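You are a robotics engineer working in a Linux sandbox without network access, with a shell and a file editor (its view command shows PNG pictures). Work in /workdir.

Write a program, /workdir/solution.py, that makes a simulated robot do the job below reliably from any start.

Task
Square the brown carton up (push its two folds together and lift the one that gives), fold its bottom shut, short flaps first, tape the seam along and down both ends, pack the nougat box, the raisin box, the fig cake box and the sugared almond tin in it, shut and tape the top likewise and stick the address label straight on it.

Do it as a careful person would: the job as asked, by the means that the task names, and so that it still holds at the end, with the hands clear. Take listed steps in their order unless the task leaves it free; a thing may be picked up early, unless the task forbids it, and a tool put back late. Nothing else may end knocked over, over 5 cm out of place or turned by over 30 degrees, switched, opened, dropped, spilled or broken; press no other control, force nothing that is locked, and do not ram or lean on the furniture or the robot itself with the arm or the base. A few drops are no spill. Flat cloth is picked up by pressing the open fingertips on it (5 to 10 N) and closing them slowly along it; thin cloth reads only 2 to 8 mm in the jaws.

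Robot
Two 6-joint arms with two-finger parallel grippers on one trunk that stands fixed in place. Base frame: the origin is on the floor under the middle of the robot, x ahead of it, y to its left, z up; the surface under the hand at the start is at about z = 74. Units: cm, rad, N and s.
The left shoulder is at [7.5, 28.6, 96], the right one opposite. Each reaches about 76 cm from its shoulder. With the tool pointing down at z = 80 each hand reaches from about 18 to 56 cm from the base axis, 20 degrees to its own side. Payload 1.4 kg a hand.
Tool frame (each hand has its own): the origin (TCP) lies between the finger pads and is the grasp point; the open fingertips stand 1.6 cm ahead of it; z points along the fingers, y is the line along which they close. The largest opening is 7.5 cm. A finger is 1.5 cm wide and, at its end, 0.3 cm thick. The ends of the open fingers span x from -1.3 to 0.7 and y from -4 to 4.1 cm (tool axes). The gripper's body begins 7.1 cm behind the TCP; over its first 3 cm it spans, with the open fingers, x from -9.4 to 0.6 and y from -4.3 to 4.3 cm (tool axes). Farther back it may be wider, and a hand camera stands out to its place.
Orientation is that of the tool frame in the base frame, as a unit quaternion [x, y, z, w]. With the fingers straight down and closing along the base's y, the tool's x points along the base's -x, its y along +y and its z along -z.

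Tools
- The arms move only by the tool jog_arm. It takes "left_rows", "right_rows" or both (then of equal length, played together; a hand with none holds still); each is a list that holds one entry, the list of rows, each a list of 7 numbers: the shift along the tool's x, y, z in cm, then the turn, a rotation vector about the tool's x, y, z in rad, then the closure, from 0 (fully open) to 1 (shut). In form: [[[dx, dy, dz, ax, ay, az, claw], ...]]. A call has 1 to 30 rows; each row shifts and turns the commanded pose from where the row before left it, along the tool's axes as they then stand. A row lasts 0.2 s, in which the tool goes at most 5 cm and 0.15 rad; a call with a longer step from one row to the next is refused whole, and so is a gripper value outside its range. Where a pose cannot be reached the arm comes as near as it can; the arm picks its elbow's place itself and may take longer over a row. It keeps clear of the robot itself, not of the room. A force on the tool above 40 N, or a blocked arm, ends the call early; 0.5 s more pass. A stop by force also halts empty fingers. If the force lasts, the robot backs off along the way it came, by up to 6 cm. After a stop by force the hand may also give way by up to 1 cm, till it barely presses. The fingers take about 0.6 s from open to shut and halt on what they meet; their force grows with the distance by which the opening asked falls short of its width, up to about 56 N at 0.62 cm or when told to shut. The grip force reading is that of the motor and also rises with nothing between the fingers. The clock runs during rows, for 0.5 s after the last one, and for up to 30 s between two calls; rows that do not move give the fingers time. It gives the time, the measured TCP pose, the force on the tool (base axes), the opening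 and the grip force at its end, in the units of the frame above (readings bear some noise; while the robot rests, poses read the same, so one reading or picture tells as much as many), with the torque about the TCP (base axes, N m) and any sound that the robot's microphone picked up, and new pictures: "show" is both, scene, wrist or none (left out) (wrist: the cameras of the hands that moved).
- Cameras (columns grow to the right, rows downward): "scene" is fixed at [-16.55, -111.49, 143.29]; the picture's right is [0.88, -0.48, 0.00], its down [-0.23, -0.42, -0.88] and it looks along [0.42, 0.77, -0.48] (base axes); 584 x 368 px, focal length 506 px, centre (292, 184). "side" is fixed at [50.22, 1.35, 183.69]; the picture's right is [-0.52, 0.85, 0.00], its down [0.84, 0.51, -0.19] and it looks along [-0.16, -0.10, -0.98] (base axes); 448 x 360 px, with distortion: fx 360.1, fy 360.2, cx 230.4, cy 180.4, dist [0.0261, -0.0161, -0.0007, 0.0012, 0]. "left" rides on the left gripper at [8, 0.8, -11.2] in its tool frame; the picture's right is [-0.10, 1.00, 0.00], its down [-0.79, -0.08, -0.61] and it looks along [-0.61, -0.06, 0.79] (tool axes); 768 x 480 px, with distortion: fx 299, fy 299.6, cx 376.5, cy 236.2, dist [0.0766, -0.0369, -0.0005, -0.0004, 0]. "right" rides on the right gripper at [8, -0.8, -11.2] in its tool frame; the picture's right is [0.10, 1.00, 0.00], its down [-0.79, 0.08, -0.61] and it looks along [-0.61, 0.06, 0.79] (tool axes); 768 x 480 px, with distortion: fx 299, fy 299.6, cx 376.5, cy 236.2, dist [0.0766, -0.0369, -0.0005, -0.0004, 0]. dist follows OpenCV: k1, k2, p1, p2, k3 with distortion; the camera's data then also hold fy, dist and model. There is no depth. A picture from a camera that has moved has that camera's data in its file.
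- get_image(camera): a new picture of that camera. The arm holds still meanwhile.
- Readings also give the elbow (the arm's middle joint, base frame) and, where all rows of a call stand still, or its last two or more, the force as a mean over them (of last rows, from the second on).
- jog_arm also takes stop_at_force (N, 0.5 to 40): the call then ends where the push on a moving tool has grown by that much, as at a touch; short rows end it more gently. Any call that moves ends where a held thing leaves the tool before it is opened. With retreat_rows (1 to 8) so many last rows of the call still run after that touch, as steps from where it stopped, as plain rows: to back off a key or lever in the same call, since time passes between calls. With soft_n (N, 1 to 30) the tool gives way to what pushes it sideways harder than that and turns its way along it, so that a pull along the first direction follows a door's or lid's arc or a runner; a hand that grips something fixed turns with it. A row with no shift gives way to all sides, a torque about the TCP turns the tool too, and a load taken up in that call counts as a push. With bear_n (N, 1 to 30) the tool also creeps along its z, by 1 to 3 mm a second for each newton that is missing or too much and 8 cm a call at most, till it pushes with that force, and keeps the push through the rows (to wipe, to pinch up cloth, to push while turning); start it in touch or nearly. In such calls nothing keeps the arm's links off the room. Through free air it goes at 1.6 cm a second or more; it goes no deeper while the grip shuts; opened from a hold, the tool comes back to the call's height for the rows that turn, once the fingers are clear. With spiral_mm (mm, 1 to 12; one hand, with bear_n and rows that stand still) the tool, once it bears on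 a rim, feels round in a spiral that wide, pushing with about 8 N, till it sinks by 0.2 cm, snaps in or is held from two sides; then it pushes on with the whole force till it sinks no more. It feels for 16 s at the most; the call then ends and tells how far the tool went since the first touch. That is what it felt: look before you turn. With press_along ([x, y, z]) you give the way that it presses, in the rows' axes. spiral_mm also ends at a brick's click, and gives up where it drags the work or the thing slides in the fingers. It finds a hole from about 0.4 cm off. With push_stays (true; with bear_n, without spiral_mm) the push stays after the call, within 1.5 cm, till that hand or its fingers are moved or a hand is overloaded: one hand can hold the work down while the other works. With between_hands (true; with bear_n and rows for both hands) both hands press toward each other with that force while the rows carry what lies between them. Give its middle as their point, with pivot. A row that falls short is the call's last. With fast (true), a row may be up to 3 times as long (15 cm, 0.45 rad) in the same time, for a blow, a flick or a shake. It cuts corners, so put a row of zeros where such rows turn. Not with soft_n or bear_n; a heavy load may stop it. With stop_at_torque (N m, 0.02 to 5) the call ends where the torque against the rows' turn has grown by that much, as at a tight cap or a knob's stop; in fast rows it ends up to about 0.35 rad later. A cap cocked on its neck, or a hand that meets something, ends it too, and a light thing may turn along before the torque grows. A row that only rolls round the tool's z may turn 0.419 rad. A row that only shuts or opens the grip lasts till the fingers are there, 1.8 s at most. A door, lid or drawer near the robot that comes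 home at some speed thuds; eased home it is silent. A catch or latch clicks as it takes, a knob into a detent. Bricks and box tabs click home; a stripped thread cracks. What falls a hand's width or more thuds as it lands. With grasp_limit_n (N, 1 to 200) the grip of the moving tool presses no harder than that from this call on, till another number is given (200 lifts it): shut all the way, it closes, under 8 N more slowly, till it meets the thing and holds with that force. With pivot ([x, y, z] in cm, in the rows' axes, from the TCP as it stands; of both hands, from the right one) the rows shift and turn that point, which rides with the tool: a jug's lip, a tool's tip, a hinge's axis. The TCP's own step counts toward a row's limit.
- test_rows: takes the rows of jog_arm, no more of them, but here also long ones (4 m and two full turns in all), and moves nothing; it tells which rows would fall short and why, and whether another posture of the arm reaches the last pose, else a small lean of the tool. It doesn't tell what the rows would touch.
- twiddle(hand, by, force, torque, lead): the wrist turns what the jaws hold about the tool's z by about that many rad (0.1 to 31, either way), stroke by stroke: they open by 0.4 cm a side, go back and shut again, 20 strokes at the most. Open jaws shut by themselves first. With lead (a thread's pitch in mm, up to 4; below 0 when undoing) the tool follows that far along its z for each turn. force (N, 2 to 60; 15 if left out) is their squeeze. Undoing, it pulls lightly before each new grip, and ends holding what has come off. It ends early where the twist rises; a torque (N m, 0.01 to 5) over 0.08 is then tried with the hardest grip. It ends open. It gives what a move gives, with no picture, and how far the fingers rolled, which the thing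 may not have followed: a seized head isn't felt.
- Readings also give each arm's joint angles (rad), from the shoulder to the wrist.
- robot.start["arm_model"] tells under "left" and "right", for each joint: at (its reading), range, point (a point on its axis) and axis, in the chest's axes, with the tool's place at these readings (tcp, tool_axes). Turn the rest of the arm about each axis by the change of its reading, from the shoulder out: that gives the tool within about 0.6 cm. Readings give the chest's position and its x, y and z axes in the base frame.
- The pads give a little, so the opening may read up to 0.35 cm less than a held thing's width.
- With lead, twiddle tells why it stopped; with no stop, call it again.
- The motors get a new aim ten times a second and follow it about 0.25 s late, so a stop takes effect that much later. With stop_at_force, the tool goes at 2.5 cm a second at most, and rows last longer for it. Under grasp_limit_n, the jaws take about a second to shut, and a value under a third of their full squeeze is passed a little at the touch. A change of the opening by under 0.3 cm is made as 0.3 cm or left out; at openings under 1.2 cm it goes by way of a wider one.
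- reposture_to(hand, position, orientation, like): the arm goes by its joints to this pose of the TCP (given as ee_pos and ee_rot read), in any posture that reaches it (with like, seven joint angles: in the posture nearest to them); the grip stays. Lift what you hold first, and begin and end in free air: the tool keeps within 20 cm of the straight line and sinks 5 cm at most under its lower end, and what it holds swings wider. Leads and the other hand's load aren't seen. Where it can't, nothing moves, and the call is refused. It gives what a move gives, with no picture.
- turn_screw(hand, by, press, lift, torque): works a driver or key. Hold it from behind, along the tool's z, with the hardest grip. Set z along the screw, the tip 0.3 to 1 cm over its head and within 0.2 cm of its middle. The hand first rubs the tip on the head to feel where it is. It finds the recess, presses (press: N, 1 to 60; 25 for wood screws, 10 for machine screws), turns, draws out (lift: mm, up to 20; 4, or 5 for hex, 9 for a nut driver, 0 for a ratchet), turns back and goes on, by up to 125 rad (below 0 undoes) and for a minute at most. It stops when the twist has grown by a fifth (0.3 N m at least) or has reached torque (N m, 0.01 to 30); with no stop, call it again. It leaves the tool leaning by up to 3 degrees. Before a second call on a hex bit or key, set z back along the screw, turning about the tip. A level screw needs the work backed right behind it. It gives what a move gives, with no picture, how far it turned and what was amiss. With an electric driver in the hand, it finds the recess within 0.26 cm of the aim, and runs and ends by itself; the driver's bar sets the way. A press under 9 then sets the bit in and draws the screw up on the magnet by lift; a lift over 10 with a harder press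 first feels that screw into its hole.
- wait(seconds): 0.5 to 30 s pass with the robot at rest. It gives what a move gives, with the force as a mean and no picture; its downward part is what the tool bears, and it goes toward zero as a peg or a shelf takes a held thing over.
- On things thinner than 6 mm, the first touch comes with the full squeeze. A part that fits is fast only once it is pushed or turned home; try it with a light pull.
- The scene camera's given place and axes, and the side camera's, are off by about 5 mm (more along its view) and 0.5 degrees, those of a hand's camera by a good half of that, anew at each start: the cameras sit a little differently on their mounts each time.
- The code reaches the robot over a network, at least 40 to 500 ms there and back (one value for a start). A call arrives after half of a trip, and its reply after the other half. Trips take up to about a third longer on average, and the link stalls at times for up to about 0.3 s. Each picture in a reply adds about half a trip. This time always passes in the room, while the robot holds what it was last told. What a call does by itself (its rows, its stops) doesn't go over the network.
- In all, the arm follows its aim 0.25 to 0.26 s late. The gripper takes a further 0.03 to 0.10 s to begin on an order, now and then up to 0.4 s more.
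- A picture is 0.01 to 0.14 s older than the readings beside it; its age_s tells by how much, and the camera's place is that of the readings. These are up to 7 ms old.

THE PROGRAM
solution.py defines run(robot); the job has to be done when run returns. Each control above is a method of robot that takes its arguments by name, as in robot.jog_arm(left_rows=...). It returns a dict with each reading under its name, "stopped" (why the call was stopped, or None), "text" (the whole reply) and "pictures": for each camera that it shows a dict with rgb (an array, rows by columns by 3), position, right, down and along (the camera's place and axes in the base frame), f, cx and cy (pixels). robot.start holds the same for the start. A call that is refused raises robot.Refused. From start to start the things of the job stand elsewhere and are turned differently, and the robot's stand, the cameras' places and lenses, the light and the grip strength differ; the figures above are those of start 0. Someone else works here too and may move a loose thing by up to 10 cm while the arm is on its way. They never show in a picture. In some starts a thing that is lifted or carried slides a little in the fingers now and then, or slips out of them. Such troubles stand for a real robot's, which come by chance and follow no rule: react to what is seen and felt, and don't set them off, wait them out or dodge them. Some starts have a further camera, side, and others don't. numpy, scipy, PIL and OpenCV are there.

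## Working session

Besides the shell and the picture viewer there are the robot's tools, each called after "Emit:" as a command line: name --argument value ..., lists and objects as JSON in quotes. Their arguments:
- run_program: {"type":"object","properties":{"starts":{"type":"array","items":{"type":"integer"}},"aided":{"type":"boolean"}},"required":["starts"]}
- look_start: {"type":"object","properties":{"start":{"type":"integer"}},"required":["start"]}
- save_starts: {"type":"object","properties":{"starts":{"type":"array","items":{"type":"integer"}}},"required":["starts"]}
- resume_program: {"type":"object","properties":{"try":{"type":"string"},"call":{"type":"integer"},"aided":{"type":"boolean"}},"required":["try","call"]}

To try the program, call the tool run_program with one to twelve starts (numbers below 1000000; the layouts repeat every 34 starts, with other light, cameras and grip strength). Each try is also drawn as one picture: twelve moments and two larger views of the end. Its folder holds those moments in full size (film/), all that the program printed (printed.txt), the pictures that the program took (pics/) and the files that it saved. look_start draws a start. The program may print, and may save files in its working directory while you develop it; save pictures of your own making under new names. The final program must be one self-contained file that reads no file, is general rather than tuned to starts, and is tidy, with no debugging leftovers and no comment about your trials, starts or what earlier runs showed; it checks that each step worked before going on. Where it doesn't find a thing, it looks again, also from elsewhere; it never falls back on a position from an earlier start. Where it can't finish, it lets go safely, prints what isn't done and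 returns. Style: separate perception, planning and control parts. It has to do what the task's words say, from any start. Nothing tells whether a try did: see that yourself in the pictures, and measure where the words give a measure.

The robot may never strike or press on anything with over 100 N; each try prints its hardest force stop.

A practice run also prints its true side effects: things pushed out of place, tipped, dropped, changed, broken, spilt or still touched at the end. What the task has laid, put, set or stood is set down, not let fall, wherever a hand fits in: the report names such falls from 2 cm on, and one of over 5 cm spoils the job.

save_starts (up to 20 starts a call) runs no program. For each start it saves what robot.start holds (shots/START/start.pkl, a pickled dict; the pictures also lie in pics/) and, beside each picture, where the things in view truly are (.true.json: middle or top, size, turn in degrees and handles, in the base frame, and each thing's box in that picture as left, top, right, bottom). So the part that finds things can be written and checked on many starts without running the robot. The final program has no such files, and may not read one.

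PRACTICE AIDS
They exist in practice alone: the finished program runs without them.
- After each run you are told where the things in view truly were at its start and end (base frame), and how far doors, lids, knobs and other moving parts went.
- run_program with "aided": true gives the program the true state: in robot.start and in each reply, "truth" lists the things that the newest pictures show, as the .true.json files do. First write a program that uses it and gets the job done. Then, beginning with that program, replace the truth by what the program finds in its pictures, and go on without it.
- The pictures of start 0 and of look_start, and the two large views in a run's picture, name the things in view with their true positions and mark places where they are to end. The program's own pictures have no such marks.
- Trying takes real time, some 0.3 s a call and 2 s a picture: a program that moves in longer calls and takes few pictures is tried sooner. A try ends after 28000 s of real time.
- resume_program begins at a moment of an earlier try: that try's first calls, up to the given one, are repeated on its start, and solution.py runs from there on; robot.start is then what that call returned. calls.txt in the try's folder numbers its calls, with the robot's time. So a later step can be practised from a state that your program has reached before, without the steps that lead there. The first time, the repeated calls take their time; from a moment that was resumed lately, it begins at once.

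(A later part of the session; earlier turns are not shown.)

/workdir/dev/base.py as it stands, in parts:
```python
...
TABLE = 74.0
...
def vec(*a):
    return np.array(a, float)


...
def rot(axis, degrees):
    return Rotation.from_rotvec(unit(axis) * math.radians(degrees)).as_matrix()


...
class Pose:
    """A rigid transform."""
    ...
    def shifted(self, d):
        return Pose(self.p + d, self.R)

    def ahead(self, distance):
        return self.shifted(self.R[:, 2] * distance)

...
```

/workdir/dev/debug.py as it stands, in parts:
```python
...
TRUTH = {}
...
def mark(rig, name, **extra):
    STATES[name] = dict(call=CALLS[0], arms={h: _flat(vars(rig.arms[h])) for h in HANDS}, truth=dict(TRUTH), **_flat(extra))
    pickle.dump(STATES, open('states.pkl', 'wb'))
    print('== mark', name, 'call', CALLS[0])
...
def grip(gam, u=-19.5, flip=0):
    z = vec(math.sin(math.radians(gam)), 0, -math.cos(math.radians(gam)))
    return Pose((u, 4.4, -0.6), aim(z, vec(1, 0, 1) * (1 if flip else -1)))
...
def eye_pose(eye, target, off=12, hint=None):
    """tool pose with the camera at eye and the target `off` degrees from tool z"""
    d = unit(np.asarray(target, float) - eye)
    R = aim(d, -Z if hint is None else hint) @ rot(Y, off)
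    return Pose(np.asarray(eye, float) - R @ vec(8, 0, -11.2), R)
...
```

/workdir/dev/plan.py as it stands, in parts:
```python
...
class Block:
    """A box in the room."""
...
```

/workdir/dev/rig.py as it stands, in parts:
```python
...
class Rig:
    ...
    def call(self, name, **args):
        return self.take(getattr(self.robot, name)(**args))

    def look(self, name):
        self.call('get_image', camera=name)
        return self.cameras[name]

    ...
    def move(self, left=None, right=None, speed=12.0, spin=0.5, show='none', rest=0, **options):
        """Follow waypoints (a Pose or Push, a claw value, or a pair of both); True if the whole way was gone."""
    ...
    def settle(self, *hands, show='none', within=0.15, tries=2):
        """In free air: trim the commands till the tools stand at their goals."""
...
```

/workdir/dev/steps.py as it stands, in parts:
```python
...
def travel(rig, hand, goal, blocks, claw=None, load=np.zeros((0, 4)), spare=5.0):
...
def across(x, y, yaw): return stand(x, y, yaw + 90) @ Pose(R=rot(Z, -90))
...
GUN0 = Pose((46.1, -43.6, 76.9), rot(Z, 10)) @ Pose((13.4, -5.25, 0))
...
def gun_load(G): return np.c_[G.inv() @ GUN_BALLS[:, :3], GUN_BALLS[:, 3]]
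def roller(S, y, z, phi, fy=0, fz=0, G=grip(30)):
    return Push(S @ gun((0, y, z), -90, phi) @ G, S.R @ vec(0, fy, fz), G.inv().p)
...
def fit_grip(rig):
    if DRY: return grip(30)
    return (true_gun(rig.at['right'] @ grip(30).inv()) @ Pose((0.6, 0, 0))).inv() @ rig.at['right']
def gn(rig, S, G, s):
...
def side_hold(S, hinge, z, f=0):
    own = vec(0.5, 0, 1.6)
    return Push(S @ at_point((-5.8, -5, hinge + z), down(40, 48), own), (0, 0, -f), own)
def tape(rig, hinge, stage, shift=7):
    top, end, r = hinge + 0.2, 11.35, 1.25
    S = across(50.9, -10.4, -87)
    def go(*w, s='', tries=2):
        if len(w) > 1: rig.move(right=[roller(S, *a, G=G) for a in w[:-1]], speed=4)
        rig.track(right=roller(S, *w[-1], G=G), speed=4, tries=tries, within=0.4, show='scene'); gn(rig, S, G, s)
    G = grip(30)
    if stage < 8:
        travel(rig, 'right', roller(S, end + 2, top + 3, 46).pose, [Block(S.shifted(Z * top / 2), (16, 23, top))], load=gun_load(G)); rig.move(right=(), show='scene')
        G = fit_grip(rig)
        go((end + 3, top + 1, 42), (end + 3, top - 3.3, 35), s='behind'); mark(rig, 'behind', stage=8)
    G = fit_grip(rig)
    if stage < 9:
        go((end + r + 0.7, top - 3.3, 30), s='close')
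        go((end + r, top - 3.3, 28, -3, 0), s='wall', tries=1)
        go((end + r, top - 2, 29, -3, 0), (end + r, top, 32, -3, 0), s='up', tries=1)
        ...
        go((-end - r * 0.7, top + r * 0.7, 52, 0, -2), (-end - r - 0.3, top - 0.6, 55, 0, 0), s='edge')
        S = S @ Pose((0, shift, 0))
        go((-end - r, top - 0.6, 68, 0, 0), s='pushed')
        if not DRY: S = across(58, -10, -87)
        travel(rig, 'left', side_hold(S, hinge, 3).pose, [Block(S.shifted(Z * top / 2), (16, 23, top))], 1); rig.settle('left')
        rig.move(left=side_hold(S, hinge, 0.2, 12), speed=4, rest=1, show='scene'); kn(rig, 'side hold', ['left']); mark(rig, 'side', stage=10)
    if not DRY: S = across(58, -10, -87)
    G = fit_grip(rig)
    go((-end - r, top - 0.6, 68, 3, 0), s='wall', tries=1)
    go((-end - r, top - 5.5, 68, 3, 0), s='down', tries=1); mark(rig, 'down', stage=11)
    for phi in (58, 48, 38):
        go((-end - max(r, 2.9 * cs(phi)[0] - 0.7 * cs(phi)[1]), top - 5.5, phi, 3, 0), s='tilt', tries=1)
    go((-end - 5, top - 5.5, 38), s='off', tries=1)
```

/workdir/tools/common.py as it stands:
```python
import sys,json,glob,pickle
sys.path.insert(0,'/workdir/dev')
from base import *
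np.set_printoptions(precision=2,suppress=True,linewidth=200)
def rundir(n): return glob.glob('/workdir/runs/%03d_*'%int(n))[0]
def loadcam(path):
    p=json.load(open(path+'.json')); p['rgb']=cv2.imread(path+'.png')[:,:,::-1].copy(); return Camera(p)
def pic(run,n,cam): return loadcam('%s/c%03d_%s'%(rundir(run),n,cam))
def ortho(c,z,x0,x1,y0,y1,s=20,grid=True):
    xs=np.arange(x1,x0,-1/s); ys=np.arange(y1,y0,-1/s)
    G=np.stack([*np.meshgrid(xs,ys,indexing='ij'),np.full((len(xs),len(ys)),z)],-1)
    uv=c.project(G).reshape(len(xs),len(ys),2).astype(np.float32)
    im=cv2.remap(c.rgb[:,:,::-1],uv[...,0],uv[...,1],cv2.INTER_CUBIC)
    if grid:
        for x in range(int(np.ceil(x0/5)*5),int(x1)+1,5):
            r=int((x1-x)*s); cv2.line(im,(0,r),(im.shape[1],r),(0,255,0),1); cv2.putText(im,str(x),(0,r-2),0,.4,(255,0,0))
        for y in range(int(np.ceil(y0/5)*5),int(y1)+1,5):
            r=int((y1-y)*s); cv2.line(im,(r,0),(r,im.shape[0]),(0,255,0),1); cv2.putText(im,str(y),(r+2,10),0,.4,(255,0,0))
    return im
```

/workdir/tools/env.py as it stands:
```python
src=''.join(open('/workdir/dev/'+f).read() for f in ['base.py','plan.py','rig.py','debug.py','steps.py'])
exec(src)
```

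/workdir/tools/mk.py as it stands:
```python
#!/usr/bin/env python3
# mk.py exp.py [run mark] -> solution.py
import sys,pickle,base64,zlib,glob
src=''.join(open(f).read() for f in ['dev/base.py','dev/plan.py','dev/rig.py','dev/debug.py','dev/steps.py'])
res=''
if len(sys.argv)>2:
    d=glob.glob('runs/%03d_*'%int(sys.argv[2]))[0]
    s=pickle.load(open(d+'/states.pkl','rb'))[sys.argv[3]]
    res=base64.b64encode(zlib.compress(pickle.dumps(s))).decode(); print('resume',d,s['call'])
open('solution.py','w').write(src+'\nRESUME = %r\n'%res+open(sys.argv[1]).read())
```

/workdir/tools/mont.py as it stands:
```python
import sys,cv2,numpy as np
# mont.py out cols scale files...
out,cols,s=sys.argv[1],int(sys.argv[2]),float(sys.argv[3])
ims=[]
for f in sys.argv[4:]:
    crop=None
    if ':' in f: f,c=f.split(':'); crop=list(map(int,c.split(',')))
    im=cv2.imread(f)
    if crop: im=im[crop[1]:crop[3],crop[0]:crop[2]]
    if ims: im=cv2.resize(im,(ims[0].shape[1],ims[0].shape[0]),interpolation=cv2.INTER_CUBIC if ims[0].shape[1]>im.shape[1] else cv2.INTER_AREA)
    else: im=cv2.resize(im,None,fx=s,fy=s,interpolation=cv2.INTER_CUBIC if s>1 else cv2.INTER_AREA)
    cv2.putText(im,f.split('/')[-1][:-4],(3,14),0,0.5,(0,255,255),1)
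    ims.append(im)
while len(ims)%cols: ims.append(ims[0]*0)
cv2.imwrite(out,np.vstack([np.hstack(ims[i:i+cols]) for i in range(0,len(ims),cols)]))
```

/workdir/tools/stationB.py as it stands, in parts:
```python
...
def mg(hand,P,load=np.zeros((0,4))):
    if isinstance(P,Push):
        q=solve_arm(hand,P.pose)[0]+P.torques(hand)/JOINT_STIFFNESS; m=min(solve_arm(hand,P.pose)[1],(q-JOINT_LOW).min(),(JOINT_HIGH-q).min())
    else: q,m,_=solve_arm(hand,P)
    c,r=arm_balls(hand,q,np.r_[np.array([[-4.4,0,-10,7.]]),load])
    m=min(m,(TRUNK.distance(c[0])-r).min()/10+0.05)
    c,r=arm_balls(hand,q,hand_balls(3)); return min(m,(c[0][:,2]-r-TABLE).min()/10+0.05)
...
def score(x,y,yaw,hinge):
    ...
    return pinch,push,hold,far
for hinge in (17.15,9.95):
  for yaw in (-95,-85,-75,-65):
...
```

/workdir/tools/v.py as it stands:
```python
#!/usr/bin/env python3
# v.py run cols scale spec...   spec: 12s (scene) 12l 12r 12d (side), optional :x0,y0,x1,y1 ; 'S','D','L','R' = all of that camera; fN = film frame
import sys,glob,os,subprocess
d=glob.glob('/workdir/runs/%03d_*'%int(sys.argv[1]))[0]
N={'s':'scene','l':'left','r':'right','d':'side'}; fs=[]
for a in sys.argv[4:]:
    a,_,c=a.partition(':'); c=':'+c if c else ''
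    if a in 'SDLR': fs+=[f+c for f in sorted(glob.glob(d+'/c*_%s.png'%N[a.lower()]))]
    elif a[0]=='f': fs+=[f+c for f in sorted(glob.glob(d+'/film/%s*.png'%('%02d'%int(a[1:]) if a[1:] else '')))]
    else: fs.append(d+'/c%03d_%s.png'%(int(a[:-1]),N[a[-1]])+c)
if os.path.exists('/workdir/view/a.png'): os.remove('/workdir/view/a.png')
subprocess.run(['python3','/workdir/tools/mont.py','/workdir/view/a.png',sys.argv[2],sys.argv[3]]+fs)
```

```bash
cd /workdir; head -12 runs/076_start42/printed.txt | cut -c1-230; python3 tools/v.py 76 3 2 199s:240,60,480,280 207s:240,60,480,280 211s:240,60,480,280 218s:240,60,480,280 221s:240,60,480,280 222s:240,60,480,280
```

```text
  read [-0.  14.  13.8] true [-0.  14.4 14.1] phi 35  #196 behind W88 B 90 90 89 90 T 0~ -0 1 1~ c[50.9 -10.4 86.4] x[1 0.05 -0 ] z[-0 0.01 -1 ] | r[56.1 -9.3 107.8] e[-0.1 -0 -0.1] F[-3 1 -5]
== mark behind call 196
  read [ 0.  14.1 14.4] true [-0.1 14.  14.4] phi 31  #198 close W88 B 90 90 89 90 T 0~ -0 1 1~ c[50.9 -10.4 86.4] x[1 0.05 -0 ] z[-0 0.01 -1 ] | r[57 -9.3 108.7] e[0.3 0 0.2] F[3 1 -2]
  read [-0.3 13.2 14.1] true [-0.3 13.4 14.1] phi 30  #199 wall W88 B 90 90 90 90 T 0~ -0 1 1~ c[50.4 -10.3 86.4] x[1 0.07 -0 ] z[-0 0 -1] | r[56.9 -9.2 108.6] e[0.1 0.1 -0.1] F[6 0 -2]
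  read [-0.1 12.2 16.8] true [-0.1 12.6 16.8] phi 32 rip #201 up W88 B 90 90 90 90 T 0~ -0 1 1~ c[49.7 -10.3 86.4] x[1 0.08 -0 ] z[-0 0 -1] | r[55.1 -9.3 111 ] e[-0.2 0 -0.5] F[6 0 -4]
  read [ 0.2 10.9 18.9] true [ 0.3 11.  18.8] phi 33  #203 edge W88 B 90 90 90 90 T 0~ -0 1 1~ c[49.7 -10.3 86.4] x[1 0.08 -0 ] z[-0 0 -1] | r[53.3 -9.5 113 ] e[-0.2 -0.1 0.1] F[3 -0 -4]
  read [ 0.2 10.6 18.5] true [ 0.3 10.8 18.8] phi 33 rip #204 top W88 B 90 90 90 90 T 0~ -0 1 1~ c[49.7 -10.3 86.4] x[1 0.08 -0 ] z[-0 0 -1] | r[53.3 -9.5 112.7] e[-0.1 -0.1 0.1] F[2 -1 4]
  read [ 0.2  5.1 18.5] true [-0.   5.3 18.8] phi 31 rip #205 roll W88 B 90 90 90 90 T 0~ -0 1 1~ c[49.7 -10.3 86.4] x[1 0.08 -0 ] z[-0 0 -1] | r[48.5 -9.6 112.9] e[0.1 -0 -0.1] F[3 -1 3]
  read [ 0.3  0.4 18.3] true [ 0.4  0.9 18.7] phi 27 rip #206 roll W88 B 90 90 90 90 T 0~ -0 1 1~ c[49.7 -10.3 86.4] x[1 0.08 -0 ] z[-0 0 -1] | r[45.5 -9.7 113.2] e[0.1 -0 -0.2] F[2 -1 -0]
#207 left off W88 B 90 90 90 90 T 0~ -0 1 1~ c[49.7 -10.3 86.4] x[1 0.08 -0 ] z[-0 0 -1] | 
== mark half call 207
  read [ 0.2 -6.5 18.7] true [ 0.3 -6.3 18.9] phi 40 rip, rip #208 roll W88 B 90 90 90 90 T 0~ -0 1 1~ c[49.7 -10.3 86.4] x[1 0.08 -0 ] z[-0 0 -1] | r[33.9 -10.1 111.7] e[-0.1 -0.1 0.3] F[1 -1 2]
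```

View /workdir/view/a.png

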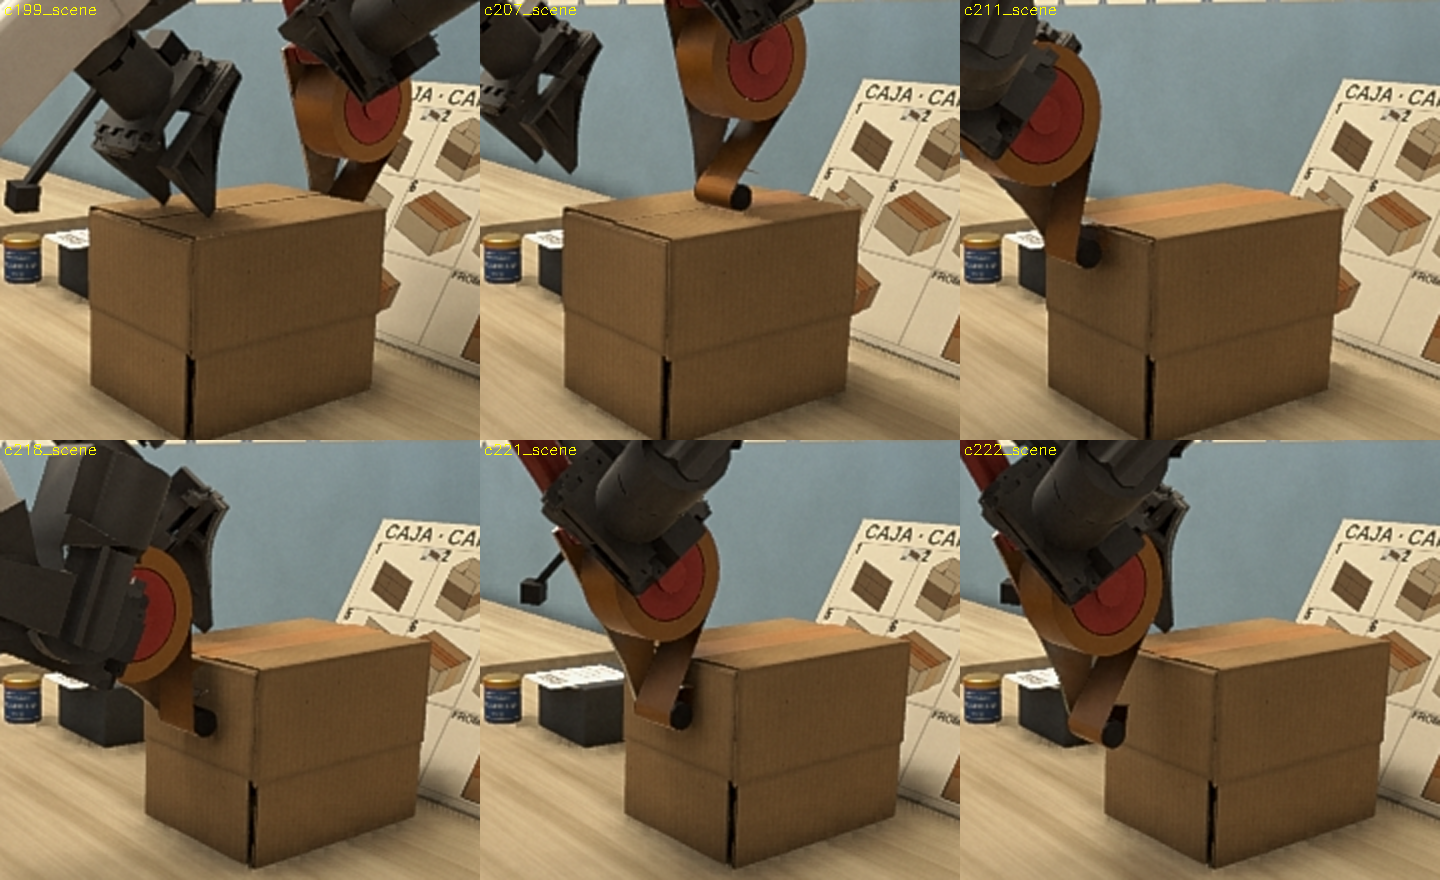

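```bash
cd /workdir
python3 - <<'E'
s=open('dev/steps.py').read()
s=s.replace("Pose((0.6, 0, 0))","Pose((0.15, -1.15, 0))")
s=s.replace("""    go((-end - r, top - 0.6, 68, 3, 0), s='wall', tries=1)
    go((-end - r, top - 5.5, 68, 3, 0), s='down', tries=1)""","""    go((-end - r, top - 0.3, 66, 4, 0), s='wall', tries=1)
    go((-end - r, top - 3, 66, 4, 0), s='down', tries=1)
    go((-end - r, top - 6, 66, 4, 0), s='down', tries=1)""")
s=s.replace("top - 5.5, phi, 3, 0)","top - 6, phi, 4, 0)").replace("(58, 48, 38)","(56, 48, 40, 32)")
s=s.replace("""    go((-end - 5, top - 5.5, 38), s='off', tries=1)
""","""    go((-end - 5, top - 6, 35), (-end - 5, top + 2, 35), s='off', tries=1)
    rig.move(left=[side_hold(S, hinge, 1), side_hold(S, hinge, 3).pose.ahead(-12)], show='both'); mark(rig, 'taped', stage=12)
def put_gun(rig, blocks):
    P = GUN0 @ grip(30)
    travel(rig, 'right', P.shifted(Z * 6), blocks, load=gun_load(grip(30)) * vec(1, 1, 1, 0.8)); rig.settle('right')
    rig.move(right=P.shifted(Z * 0.5), speed=5, rest=1, show='scene'); rig.arms['right'].weight = 0
    rig.move(right=P, speed=3, rest=1); rig.move(right=0, rest=3)
    rig.move(right=P.shifted(Z * 8), show='both'); print(TRUTH['red tape gun'])
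""")
s=s.replace("    G = grip(30)\n    if stage < 8:","    G = grip(30)\n    if stage < 8:")
open('dev/steps.py','w').write(s)
s=open('dev/exp.py').read()
s=s[:s.index('    tape(rig')]+"""    if stage < 12: tape(rig, 17.15, stage)
    S = across(58, -10, -87)
    if stage < 13: put_gun(rig, [Block(S.shifted(Z * 8.7), (16, 23, 17.4))]); mark(rig, 'gunback', stage=13)
    travel(rig, 'left', eye_pose(vec(31, -2, 92), S @ vec(0, -11, 13), 30), [Block(S.shifted(Z * 8.7), (16, 23, 17.4))], 0); rig.look('left')
"""
open('dev/exp.py','w').write(s)
E
python3 tools/mk.py dev/exp.py 76 side; python3 tools/dry.py | grep -o -e 'DRY.*' -e 'travel.*' -e 'dry.*' -e '.*Error.*'
```

```text
resume runs/076_start42 216
DRY #219 track:499 go:937 right margin -0.02 [ 0.13 -0.63  3.07 -0.69  0.91 -1.59] trunk 8.7
DRY #220 track:499 go:937 right margin 0.04 [ 0.13 -0.65  3.01 -0.6   0.93 -1.59] trunk 10.1
travel left margin 1.06 [-0.86  0.57  1.56  0.26  0.26  0.27] room [13.4  -0.21] [14.4 13.  29.9 -0.2 34.7 23.6 16.  35.7 22.9 24.  23. ]
dry time 37 s, calls 232
```

Emit:
resume_program --try "076_start42" --call 216 --aided true

```text
start 42: the program ran to its end; ended at 530 s after 18 calls; force stops 0; side effects: pc carton front bottom is still touched; picture: runs/077_start42/film.png
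truly, at the start (base frame, cm): brown carton middle [44.7, -4.5, 74.2], turned -90.0 degrees; nougat box middle [39.6, 37.1, 75.2], turned -98.0 degrees; brown carton inside top [40.5, -4.5, 81.8], turned -90.0 degrees; raisin box middle [32.9, 23.4, 75.8], turned 22.0 degrees; fig cake box middle [29.1, 12.1, 75.5], turned 95.0 degrees; sugared almond tin middle [50.3, 34.2, 76.9], turned -42.0 degrees; address label middle [55.2, 23.0, 81.5], turned -90.0 degrees; brown carton front bottom flap middle [36.1, -4.5, 74.2], turned to 0.0 degrees (shut 90.0, open 0.0); brown carton left bottom flap middle [36.5, -1.0, 74.8], turned to 0.0 degrees (shut 90.0, open 0.0); brown carton back bottom flap middle [36.1, -19.5, 75.1], turned to 0.0 degrees (shut 90.0, open 0.0); brown carton left wall middle [44.7, -1.0, 74.8], turned to 2.0 degrees (shut 90.0, open 0.0); brown carton right bottom flap middle [36.5, -23.0, 74.4], turned to -0.0 degrees (shut 90.0, open 0.0); brown carton back wall middle [44.7, -19.5, 75.1], turned to 178.0 degrees (shut 90.0, open 0.0); brown carton right wall middle [44.7, -23.0, 74.4], turned to 2.0 degrees (shut 90.0, open 0.0); label feeder middle [57.8, 23.0, 77.7], turned -90.0 degrees; brown carton left top flap middle [52.9, -1.0, 74.8], turned to 0.0 degrees (shut 90.0, open 0.0)
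truly, at the end (base frame, cm): brown carton middle [56.5, -2.5, 86.4], turned -173.0 degrees; nougat box middle [39.6, 37.1, 75.2], turned -98.0 degrees; brown carton inside top [57.4, -10.1, 90.6], turned -173.0 degrees; raisin box middle [32.9, 23.4, 75.8], turned 22.0 degrees; fig cake box middle [29.1, 12.1, 75.5], turned 95.0 degrees; sugared almond tin middle [50.3, 34.2, 76.9], turned -42.0 degrees; address label middle [55.2, 23.0, 81.5], turned -90.0 degrees; brown carton right bottom flap middle [49.8, -11.2, 90.8], turned to 90.0 degrees (shut 90.0, open 0.0); brown carton right wall middle [46.0, -11.5, 86.4], turned to 87.9 degrees (shut 90.0, open 0.0); red tape gun middle [45.7, -42.1, 76.9], turned 9.0 degrees; brown carton front bottom flap middle [57.0, -6.3, 91.2], turned to 90.3 degrees (shut 90.0, open 0.0); brown carton back bottom flap middle [57.3, -14.0, 91.2], turned to 90.2 degrees (shut 90.0, open 0.0); brown carton right top flap middle [46.0, -11.5, 78.2], turned to -0.0 degrees (shut 90.0, open 0.0); brown carton back wall middle [57.8, -17.8, 86.4], turned to 92.1 degrees (shut 90.0, open 0.0); brown carton left bottom flap middle [64.4, -9.2, 90.8], turned to 90.0 degrees (shut 90.0, open 0.0); brown carton front top flap middle [56.5, -2.5, 77.8], turned to -0.1 degrees (shut 90.0, open 0.0)
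truly, parts that move: brown carton front bottom flap turns from 90 (shut) to 0 (open) degrees: 0 at the start, 0 to 90.3 on the way, 90.3 at the end; brown carton left bottom flap turns from 90 (shut) to 0 (open) degrees: 0 at the start, 0 to 90 on the way, 90 at the end; brown carton back bottom flap turns from 90 (shut) to 0 (open) degrees: 0 at the start, 0 to 90.3 on the way, 90.2 at the end; brown carton left wall turns from 90 (shut) to 0 (open) degrees: 2 at the start, 2 to 2 on the way, 2 at the end; brown carton right bottom flap turns from 90 (shut) to 0 (open) degrees: -0 at the start, -0 to 90 on the way, 90 at the end; brown carton back wall turns from 90 (shut) to 0 (open) degrees: 178 at the start, 92.1 to 178 on the way, 92.1 at the end; brown carton right wall turns from 90 (shut) to 0 (open) degrees: 2 at the start, 2 to 87.9 on the way, 87.9 at the end; brown carton left top flap turns from 90 (shut) to 0 (open) degrees: 0 at the start, 0 to 0 on the way, 0 at the end
  read [  0.2 -12.6  16.6] true [  0.3 -12.7  16.4] phi 65 rip #217 wall W88 B 90 90 90 90 T 0~ -0 -1 1~ c[56.5 -10.1 86.4] x[1 0.09 -0 ] z[-0 0 -1] | r[27.3 -11.1 104.5] e[0.2 0.1 -0.2] F[-3 1 -6]
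  read [  0.3 -12.1  15.2] true [ -0.2 -12.2  15.1] phi 67  #218 down W88 B 90 90 90 90 T 0~ -0 -1 1~ c[57.1 -10 86.4] x[0.99 0.11 -0 ] z[-0 0 -1] | r[27.4 -11.3 102.5] e[0.3 -0.1 0.5] F[-3 0 -3]
  read [  0.4 -12.1  12.4] true [  0.5 -12.1  12.4] phi 68  #219 down W88 B 90 90 90 90 T 0~ -0 -1 1~ c[57.1 -10 86.4] x[0.99 0.11 -0 ] z[-0 0 -1] | r[27.1 -11.3 99.4] e[0 -0.1 0.4] F[-2 -1 -3]
== mark down call 219
  read [  0.3 -12.2  11.7] true [  0.4 -12.2  11.8] phi 58  #220 tilt W88 B 90 90 90 90 T 0~ -0 -1 1~ c[57.1 -10 86.4] x[0.99 0.11 -0 ] z[-0 0 -1] | r[29.6 -11.1 101.5] e[-0.1 -0.1 -0.2] F[-4 -1 -5]
  read [  0.2 -12.2  11.7] true [  0.1 -12.2  11.9] phi 50  #221 tilt W88 B 90 90 90 90 T 0~ -0 -1 1~ c[57.1 -10 86.4] x[0.99 0.11 -0 ] z[-0 0 -1] | r[32 -10.8 103.5] e[0 0 0] F[-4 -1 -4]
  read [  0.1 -12.6  11.7] true [  0.1 -12.5  12. ] phi 41 snap #222 tilt W88 B 90 90 90 90 T 0~ -0 0 1~ c[57.1 -9.9 86.4] x[0.99 0.11 -0 ] z[-0 0 -1] | r[34.3 -10.6 105 ] e[0 0 0] F[-4 1 -6]
  read [ -0.2 -13.   11.7] true [ -0.2 -12.6  12.2] phi 34  #223 tilt W88 B 90 90 90 90 T 0~ -0 1 1~ c[57.1 -9.8 86.4] x[0.99 0.11 -0 ] z[-0 0 -1] | r[36.5 -10.5 106.2] e[-0.3 0 0.1] F[-6 0 -5]
  read [ -0.  -16.9  18.8] true [  0.2 -16.3  19.3] phi 34  #225 off W88 B 90 90 90 90 T 0~ -0 1 1~ c[57.1 -9.8 86.4] x[0.99 0.11 -0 ] z[-0 0 -1] | r[32.7 -10.8 113.3] e[-0.1 -0 -0.4] F[0 1 -5]
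== mark taped call 226
{'name': 'red tape gun', 'centre': [45.7, -42.1, 76.9], 'size': [30.7, 12.5, 5.8], 'yaw': 9.0, 'tilt': 0, 'foot_top_z': [74.0, 79.8], 'handles': [[36.8, -45.3, 76.9]], 't': 524.8, 'call': 232}
== mark gunback call 232
travel left margin 1.04 [-0.87  0.58  1.55  0.27  0.23  0.25] room [11.52 -0.89] [14.3 13.1 29.9 -0.9 34.6 23.6 16.  36.  23.3 24.1 22.5]
```

```bash
cd /workdir; python3 tools/v.py 77 2 2.5 226s:240,120,480,280 232s:240,120,480,280 234l:270,0,510,160 225r:270,100,510,260
```

```text
[ WARN:0@0.030] global loadsave.cpp:275 findDecoder imread_('/workdir/runs/077_start42/c225_right.png'): can't open/read file: check file path/integrity
Traceback (most recent call last):
  File "/workdir/tools/mont.py", line 9, in <module>
    if crop: im=im[crop[1]:crop[3],crop[0]:crop[2]]
                ~~^^^^^^^^^^^^^^^^^^^^^^^^^^^^^^^^^
TypeError: 'NoneType' object is not subscriptable
```

View /workdir/view/a.png

```text
The path /workdir/view/a.png does not exist. Please provide a valid path.
```

```bash
cd /workdir; python3 tools/v.py 77 2 1.6 232s:140,60,584,340 234l:160,0,604,280
```

```text
(no output)
```

View /workdir/view/a.png

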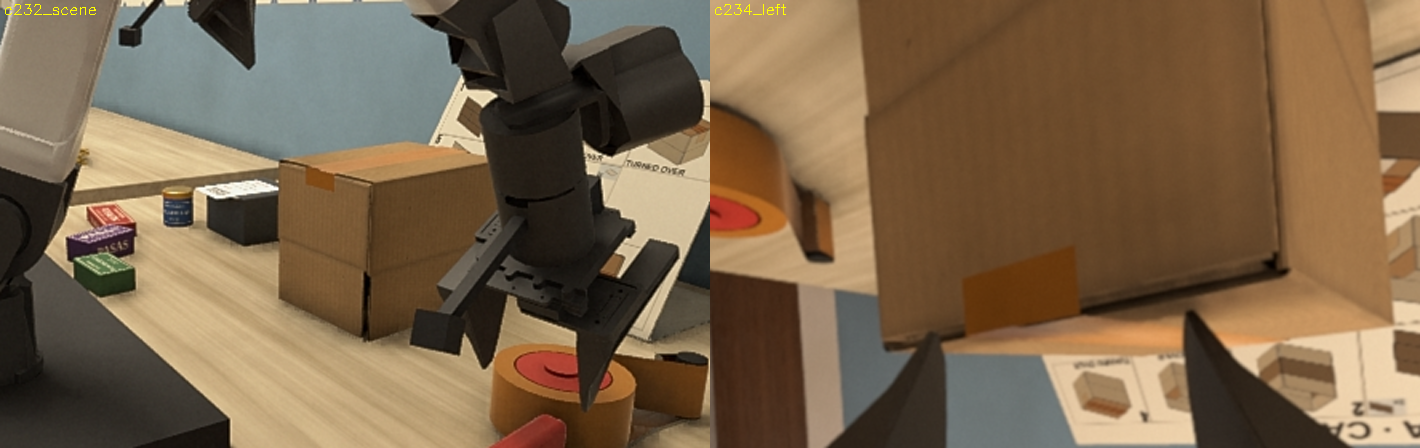

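```bash
cd /workdir; python3 - <<'E'
s=open('dev/steps.py').read()
a=s.index("    go((-end - r, top - 3, 66"); b=s.index("    go((-end - 5, top - 6, 35)")
s=s[:a]+"""    for k in (1, 2, 3):
        go((-end - r + 0.6 * k, top - 2 * k, 66, 4, 0), s='down', tries=1)
    mark(rig, 'down', stage=11)
    for phi in (50, 43, 36):
        go((-end - r + 1.2, top - 6, phi, 3, 0), s='tilt', tries=1)
"""+s[b:]
open('dev/steps.py','w').write(s)
s=open('dev/exp.py').read()
s=s[:s.index("    travel(rig, 'left', eye_pose")]
open('dev/exp.py','w').write(s)
E
python3 tools/mk.py dev/exp.py 76 side; python3 tools/dry.py | grep -o -e 'DRY.*' -e 'travel.*' -e 'dry.*' -e '.*Error.*'
```

```text
resume runs/076_start42 216
DRY #220 track:499 go:937 right margin 0.03 [ 0.12 -0.47  3.02 -0.8   0.94 -1.58] trunk 9.7
dry time 33 s, calls 231
```

Emit:
resume_program --try "076_start42" --call 216 --aided true

```text
start 42: the program ran to its end; ended at 524 s after 17 calls; force stops 0; side effects: none; picture: runs/078_start42/film.png
truly, at the start (base frame, cm): brown carton middle [44.7, -4.5, 74.2], turned -90.0 degrees; nougat box middle [39.6, 37.1, 75.2], turned -98.0 degrees; brown carton inside top [40.5, -4.5, 81.8], turned -90.0 degrees; raisin box middle [32.9, 23.4, 75.8], turned 22.0 degrees; fig cake box middle [29.1, 12.1, 75.5], turned 95.0 degrees; sugared almond tin middle [50.3, 34.2, 76.9], turned -42.0 degrees; address label middle [55.2, 23.0, 81.5], turned -90.0 degrees; brown carton front bottom flap middle [36.1, -4.5, 74.2], turned to 0.0 degrees (shut 90.0, open 0.0); brown carton left bottom flap middle [36.5, -1.0, 74.8], turned to 0.0 degrees (shut 90.0, open 0.0); brown carton back bottom flap middle [36.1, -19.5, 75.1], turned to 0.0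 degrees (shut 90.0, open 0.0); brown carton left wall middle [44.7, -1.0, 74.8], turned to 2.0 degrees (shut 90.0, open 0.0); brown carton right bottom flap middle [36.5, -23.0, 74.4], turned to -0.0 degrees (shut 90.0, open 0.0); brown carton back wall middle [44.7, -19.5, 75.1], turned to 178.0 degrees (shut 90.0, open 0.0); brown carton right wall middle [44.7, -23.0, 74.4], turned to 2.0 degrees (shut 90.0, open 0.0); label feeder middle [57.8, 23.0, 77.7], turned -90.0 degrees; brown carton left top flap middle [52.9, -1.0, 74.8], turned to 0.0 degrees (shut 90.0, open 0.0)
truly, at the end (base frame, cm): brown carton middle [57.2, -2.1, 86.4], turned -172.0 degrees; nougat box middle [39.6, 37.1, 75.2], turned -98.0 degrees; brown carton inside top [58.2, -9.7, 90.6], turned -172.0 degrees; raisin box middle [32.9, 23.4, 75.8], turned 22.0 degrees; fig cake box middle [29.1, 12.1, 75.5], turned 95.0 degrees; sugared almond tin middle [50.3, 34.2, 76.9], turned -42.0 degrees; address label middle [55.2, 23.0, 81.5], turned -90.0 degrees; red tape gun middle [46.0, -42.3, 76.9], turned 9.0 degrees; brown carton right bottom flap middle [50.7, -10.8, 90.8], turned to 90.0 degrees (shut 90.0, open 0.0); brown carton front bottom flap middle [57.7, -5.8, 91.2], turned to 90.3 degrees (shut 90.0, open 0.0); brown carton right wall middle [46.9, -11.2, 86.4], turned to 87.9 degrees (shut 90.0, open 0.0); brown carton back bottom flap middle [58.2, -13.6, 91.2], turned to 90.2 degrees (shut 90.0, open 0.0); brown carton left bottom flap middle [65.3, -8.6, 90.8], turned to 90.0 degrees (shut 90.0, open 0.0); brown carton right top flap middle [46.9, -11.2, 78.2], turned to -0.0 degrees (shut 90.0, open 0.0); brown carton front top flap middle [57.2, -2.1, 77.8], turned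 to 0.7 degrees (shut 90.0, open 0.0); brown carton back wall middle [58.7, -17.4, 86.4], turned to 92.1 degrees (shut 90.0, open 0.0)
truly, parts that move: brown carton front bottom flap turns from 90 (shut) to 0 (open) degrees: 0 at the start, 0 to 90.3 on the way, 90.3 at the end; brown carton left bottom flap turns from 90 (shut) to 0 (open) degrees: 0 at the start, 0 to 90 on the way, 90 at the end; brown carton back bottom flap turns from 90 (shut) to 0 (open) degrees: 0 at the start, 0 to 90.3 on the way, 90.2 at the end; brown carton left wall turns from 90 (shut) to 0 (open) degrees: 2 at the start, 2 to 2 on the way, 2 at the end; brown carton right bottom flap turns from 90 (shut) to 0 (open) degrees: -0 at the start, -0 to 90 on the way, 90 at the end; brown carton back wall turns from 90 (shut) to 0 (open) degrees: 178 at the start, 92.1 to 178 on the way, 92.1 at the end; brown carton right wall turns from 90 (shut) to 0 (open) degrees: 2 at the start, 2 to 87.9 on the way, 87.9 at the end; brown carton left top flap turns from 90 (shut) to 0 (open) degrees: 0 at the start, 0 to 0 on the way, 0 at the end
  read [  0.3 -12.6  16.6] true [  0.3 -12.6  16.6] phi 65  #217 wall W88 B 90 90 90 90 T 0~ -0 -1 1~ c[56.5 -10.1 86.4] x[1 0.09 -0 ] z[-0 0 -1] | r[27.3 -11.2 104.5] e[0.2 0 -0.2] F[-3 1 -6]
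  read [  0.3 -11.3  16.5] true [ -0.2 -11.2  16.6] phi 68 rip #218 down W88 B 90 90 90 90 T 0~ -0 -0 1~ c[57.9 -9.8 86.4] x[0.99 0.13 -0 ] z[-0 0 -1] | r[28.1 -11.2 103.7] e[0.4 -0.1 0.7] F[-3 0 -3]
  read [  0.3 -11.3  13.7] true [ -0.2 -11.3  13.8] phi 67  #219 down W88 B 90 90 90 90 T 0~ -0 -0 1~ c[57.9 -9.8 86.4] x[0.99 0.13 -0 ] z[-0 0 -1] | r[28.2 -11.2 101 ] e[-0.1 -0.2 0 ] F[-3 -1 -3]
  read [ -0.1 -11.2  11. ] true [ -0.2 -11.3  10.9] phi 65 rip #220 down W88 B 90 90 90 90 T 0~ -0 -0 1~ c[57.9 -9.8 86.4] x[0.99 0.13 -0 ] z[-0 0 -1] | r[28.5 -11 98.7] e[-0.4 0 -0.3] F[-5 -1 -2]
== mark down call 220
  read [ -0.  -11.4  11.5] true [ -0.2 -11.3  11.8] phi 50  #221 tilt W88 B 90 90 90 90 T 0~ -0 -0 1~ c[57.9 -9.8 86.4] x[0.99 0.13 -0 ] z[-0 0 -1] | r[32.6 -10.8 103.2] e[-0.1 0 0.1] F[-4 -0 -5]
  read [ -0.3 -11.8  11.2] true [ -0.5 -11.6  11.4] phi 42 snap #222 tilt W88 B 90 90 90 90 T 0~ -0 0 1~ c[57.9 -9.7 86.4] x[0.99 0.13 -0 ] z[-0 0 -1] | r[34.9 -10.6 104.4] e[-0.1 0 -0 ] F[-5 -1 -4]
  read [ -0.7 -12.1  11.6] true [ -0.8 -11.7  12. ] phi 35  #223 tilt W88 B 90 90 90 90 T 0~ -0 1 1~ c[57.9 -9.7 86.4] x[0.99 0.13 -0 ] z[-0 0 -1] | r[37 -10.3 106 ] e[-0.4 0.1 0.4] F[-6 -1 -2]
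  read [ -0.  -16.8  18.9] true [  0.1 -16.5  19.3] phi 33  #225 off W88 B 90 90 90 90 T 0~ -0 1 1~ c[57.9 -9.7 86.4] x[0.99 0.13 -0 ] z[-0 0 -1] | r[32.8 -10.9 113.4] e[0 -0.1 -0.3] F[0 1 -5]
== mark taped call 226
{'name': 'red tape gun', 'centre': [46.0, -42.3, 76.9], 'size': [30.7, 12.5, 5.8], 'yaw': 9.0, 'tilt': 0, 'foot_top_z': [74.0, 79.8], 'handles': [[37.1, -45.5, 76.9]], 't': 524.0, 'call': 233}
== mark gunback call 233
```

```bash
cd /workdir; python3 tools/v.py 78 4 3 217s:280,130,400,250 220s:280,130,400,250 222s:280,130,400,250 233s:280,130,400,250
```

```text
(no output)
```

View /workdir/view/a.png

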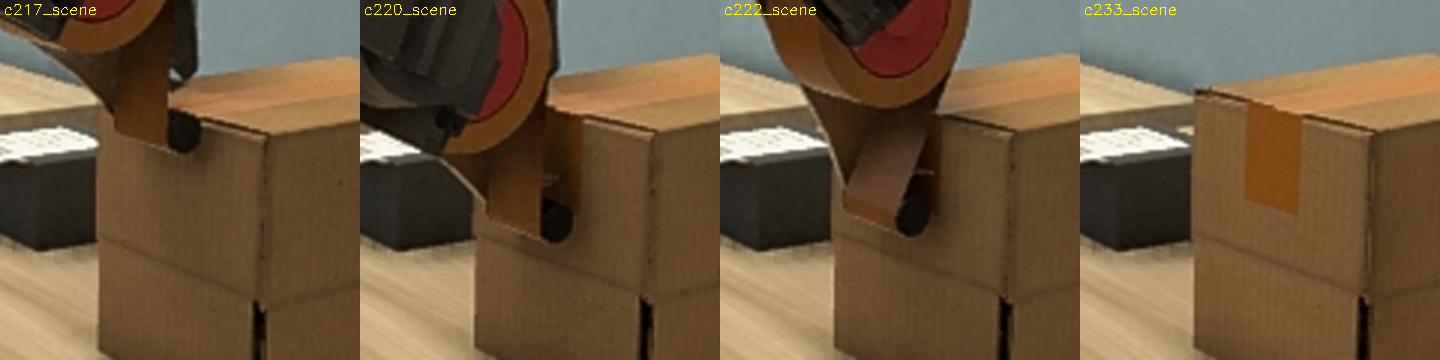

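```bash
cd /workdir
cat > /tmp/r.py <<'E'
src=open('/workdir/tools/stationB.py').read(); exec(src[:src.index('for hinge in (17')])
for hinge in (17.15,9.95):
  for yaw in (-95,-90,-85):
    print(hinge,yaw,'x=46..60: B | near55')
    for y in (-8,-11,-14):
        print('%4d'%y,' '.join((lambda s:'%5.2f%s'%(min(s),'PuHF'[int(np.argmin(s))]))(score(x,y,yaw,hinge)) for x in range(46,56,2)),'|',' '.join('%5.2f'%min(mg('right',roller(Pose((x,y,TABLE),rot(Z,yaw)),-12.6,hinge-d,phi,3),gun_load(grip(30))) for d,phi in ((5,55),(0,50),(5,35))) for x in range(46,62,2)))
E
python3 /tmp/r.py; python3 tools/maps.py >/dev/null 2>&1; ls view; sed -n 1,60p tools/maps.py
```

```text
17.15 -95 x=46..60: B | near55
  -8  0.12P  0.17P  0.18F  0.18F  0.00F | -0.08 -0.05 -0.03 -0.00  0.02  0.03  0.05  0.07
 -11  0.17P  0.22P  0.26F  0.16F -0.02F |  0.03  0.06  0.08  0.10  0.11  0.13  0.14  0.15
 -14  0.22P  0.25H  0.17H  0.09H -0.07F |  0.07  0.09  0.11  0.15  0.20  0.25  0.25  0.26
17.15 -90 x=46..60: B | near55
  -8  0.22P  0.28P  0.17F -0.01F -0.20F |  0.07  0.10  0.13  0.15  0.17  0.19  0.21  0.22
 -11  0.24P  0.28P  0.14F -0.04F -0.23F |  0.09  0.11  0.15  0.19  0.25  0.31  0.33  0.34
 -14  0.14H  0.08H  0.01H -0.10F -0.28F |  0.13  0.16  0.19  0.23  0.28  0.34  0.40  0.46
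17.15 -85 x=46..60: B | near55
  -8  0.26P  0.15F -0.03F -0.22F -0.41F |  0.11  0.15  0.20  0.25  0.31  0.37  0.41  0.42
 -11  0.21H  0.11F -0.07F -0.26F -0.44F |  0.16  0.20  0.24  0.29  0.34  0.40  0.43  0.43
 -14 -0.05H -0.11H -0.17H -0.31F -0.50F |  0.28  0.30  0.31  0.32  0.33  0.33  0.34  0.34
9.95 -95 x=46..60: B | near55
  -8  0.09P  0.13P  0.18F  0.18F  0.19F | -0.17 -0.12 -0.06 -0.00  0.02  0.03  0.05  0.07
 -11  0.10P  0.14P  0.18P  0.21P  0.22F | -0.22 -0.17 -0.10 -0.04  0.04  0.11  0.14  0.15
 -14  0.14P  0.18P  0.22P  0.27P  0.18F | -0.22 -0.18 -0.12 -0.05  0.02  0.10  0.18  0.25
9.95 -90 x=46..60: B | near55
  -8  0.14P  0.18P  0.22P  0.23F  0.04F | -0.18 -0.12 -0.05  0.02  0.09  0.17  0.21  0.22
 -11  0.17P  0.23P  0.27P  0.20F  0.01F | -0.19 -0.13 -0.07  0.01  0.08  0.16  0.24  0.32
 -14  0.10P  0.16P  0.19P  0.15F -0.04F | -0.14 -0.10 -0.04  0.03  0.10  0.18  0.25  0.33
9.95 -85 x=46..60: B | near55
  -8  0.10P  0.16P  0.22F  0.02F -0.18F | -0.14 -0.07  0.00  0.07  0.15  0.23  0.31  0.39
 -11  0.04P  0.11P  0.15P -0.01F -0.21F | -0.09 -0.03  0.03  0.10  0.18  0.25  0.33  0.41
 -14 -0.02P  0.01P  0.02P -0.07F -0.26F |  0.05  0.08  0.13  0.19  0.25  0.32  0.34  0.34
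a.png
import sys; sys.path.insert(0,'/workdir/tools')
from common import *
ims=[]
for s in range(34):
    c=loadcam(f'/workdir/shots/{s}/pics/000_side')
    im=ortho(c,74.5,15,90,-75,50,s=2.4,grid=False)
    for x in (30,40,50,60): cv2.line(im,(0,int((90-x)*2.4)),(6,int((90-x)*2.4)),(0,255,0),1)
    cv2.line(im,(int(50*2.4),0),(int(50*2.4),im.shape[0]),(0,255,0),1)
    for yb in (30,-30): cv2.circle(im,(int((50-yb)*2.4),int(84*2.4)),int(50*2.4),(255,0,0),1)
    cv2.putText(im,str(s),(2,12),0,.5,(0,0,255),2)
    ims.append(im)
ims.append(ims[0]*0)
cv2.imwrite('/workdir/view/a.png',np.vstack([np.hstack(ims[i:i+5]) for i in range(0,35,5)]))
```

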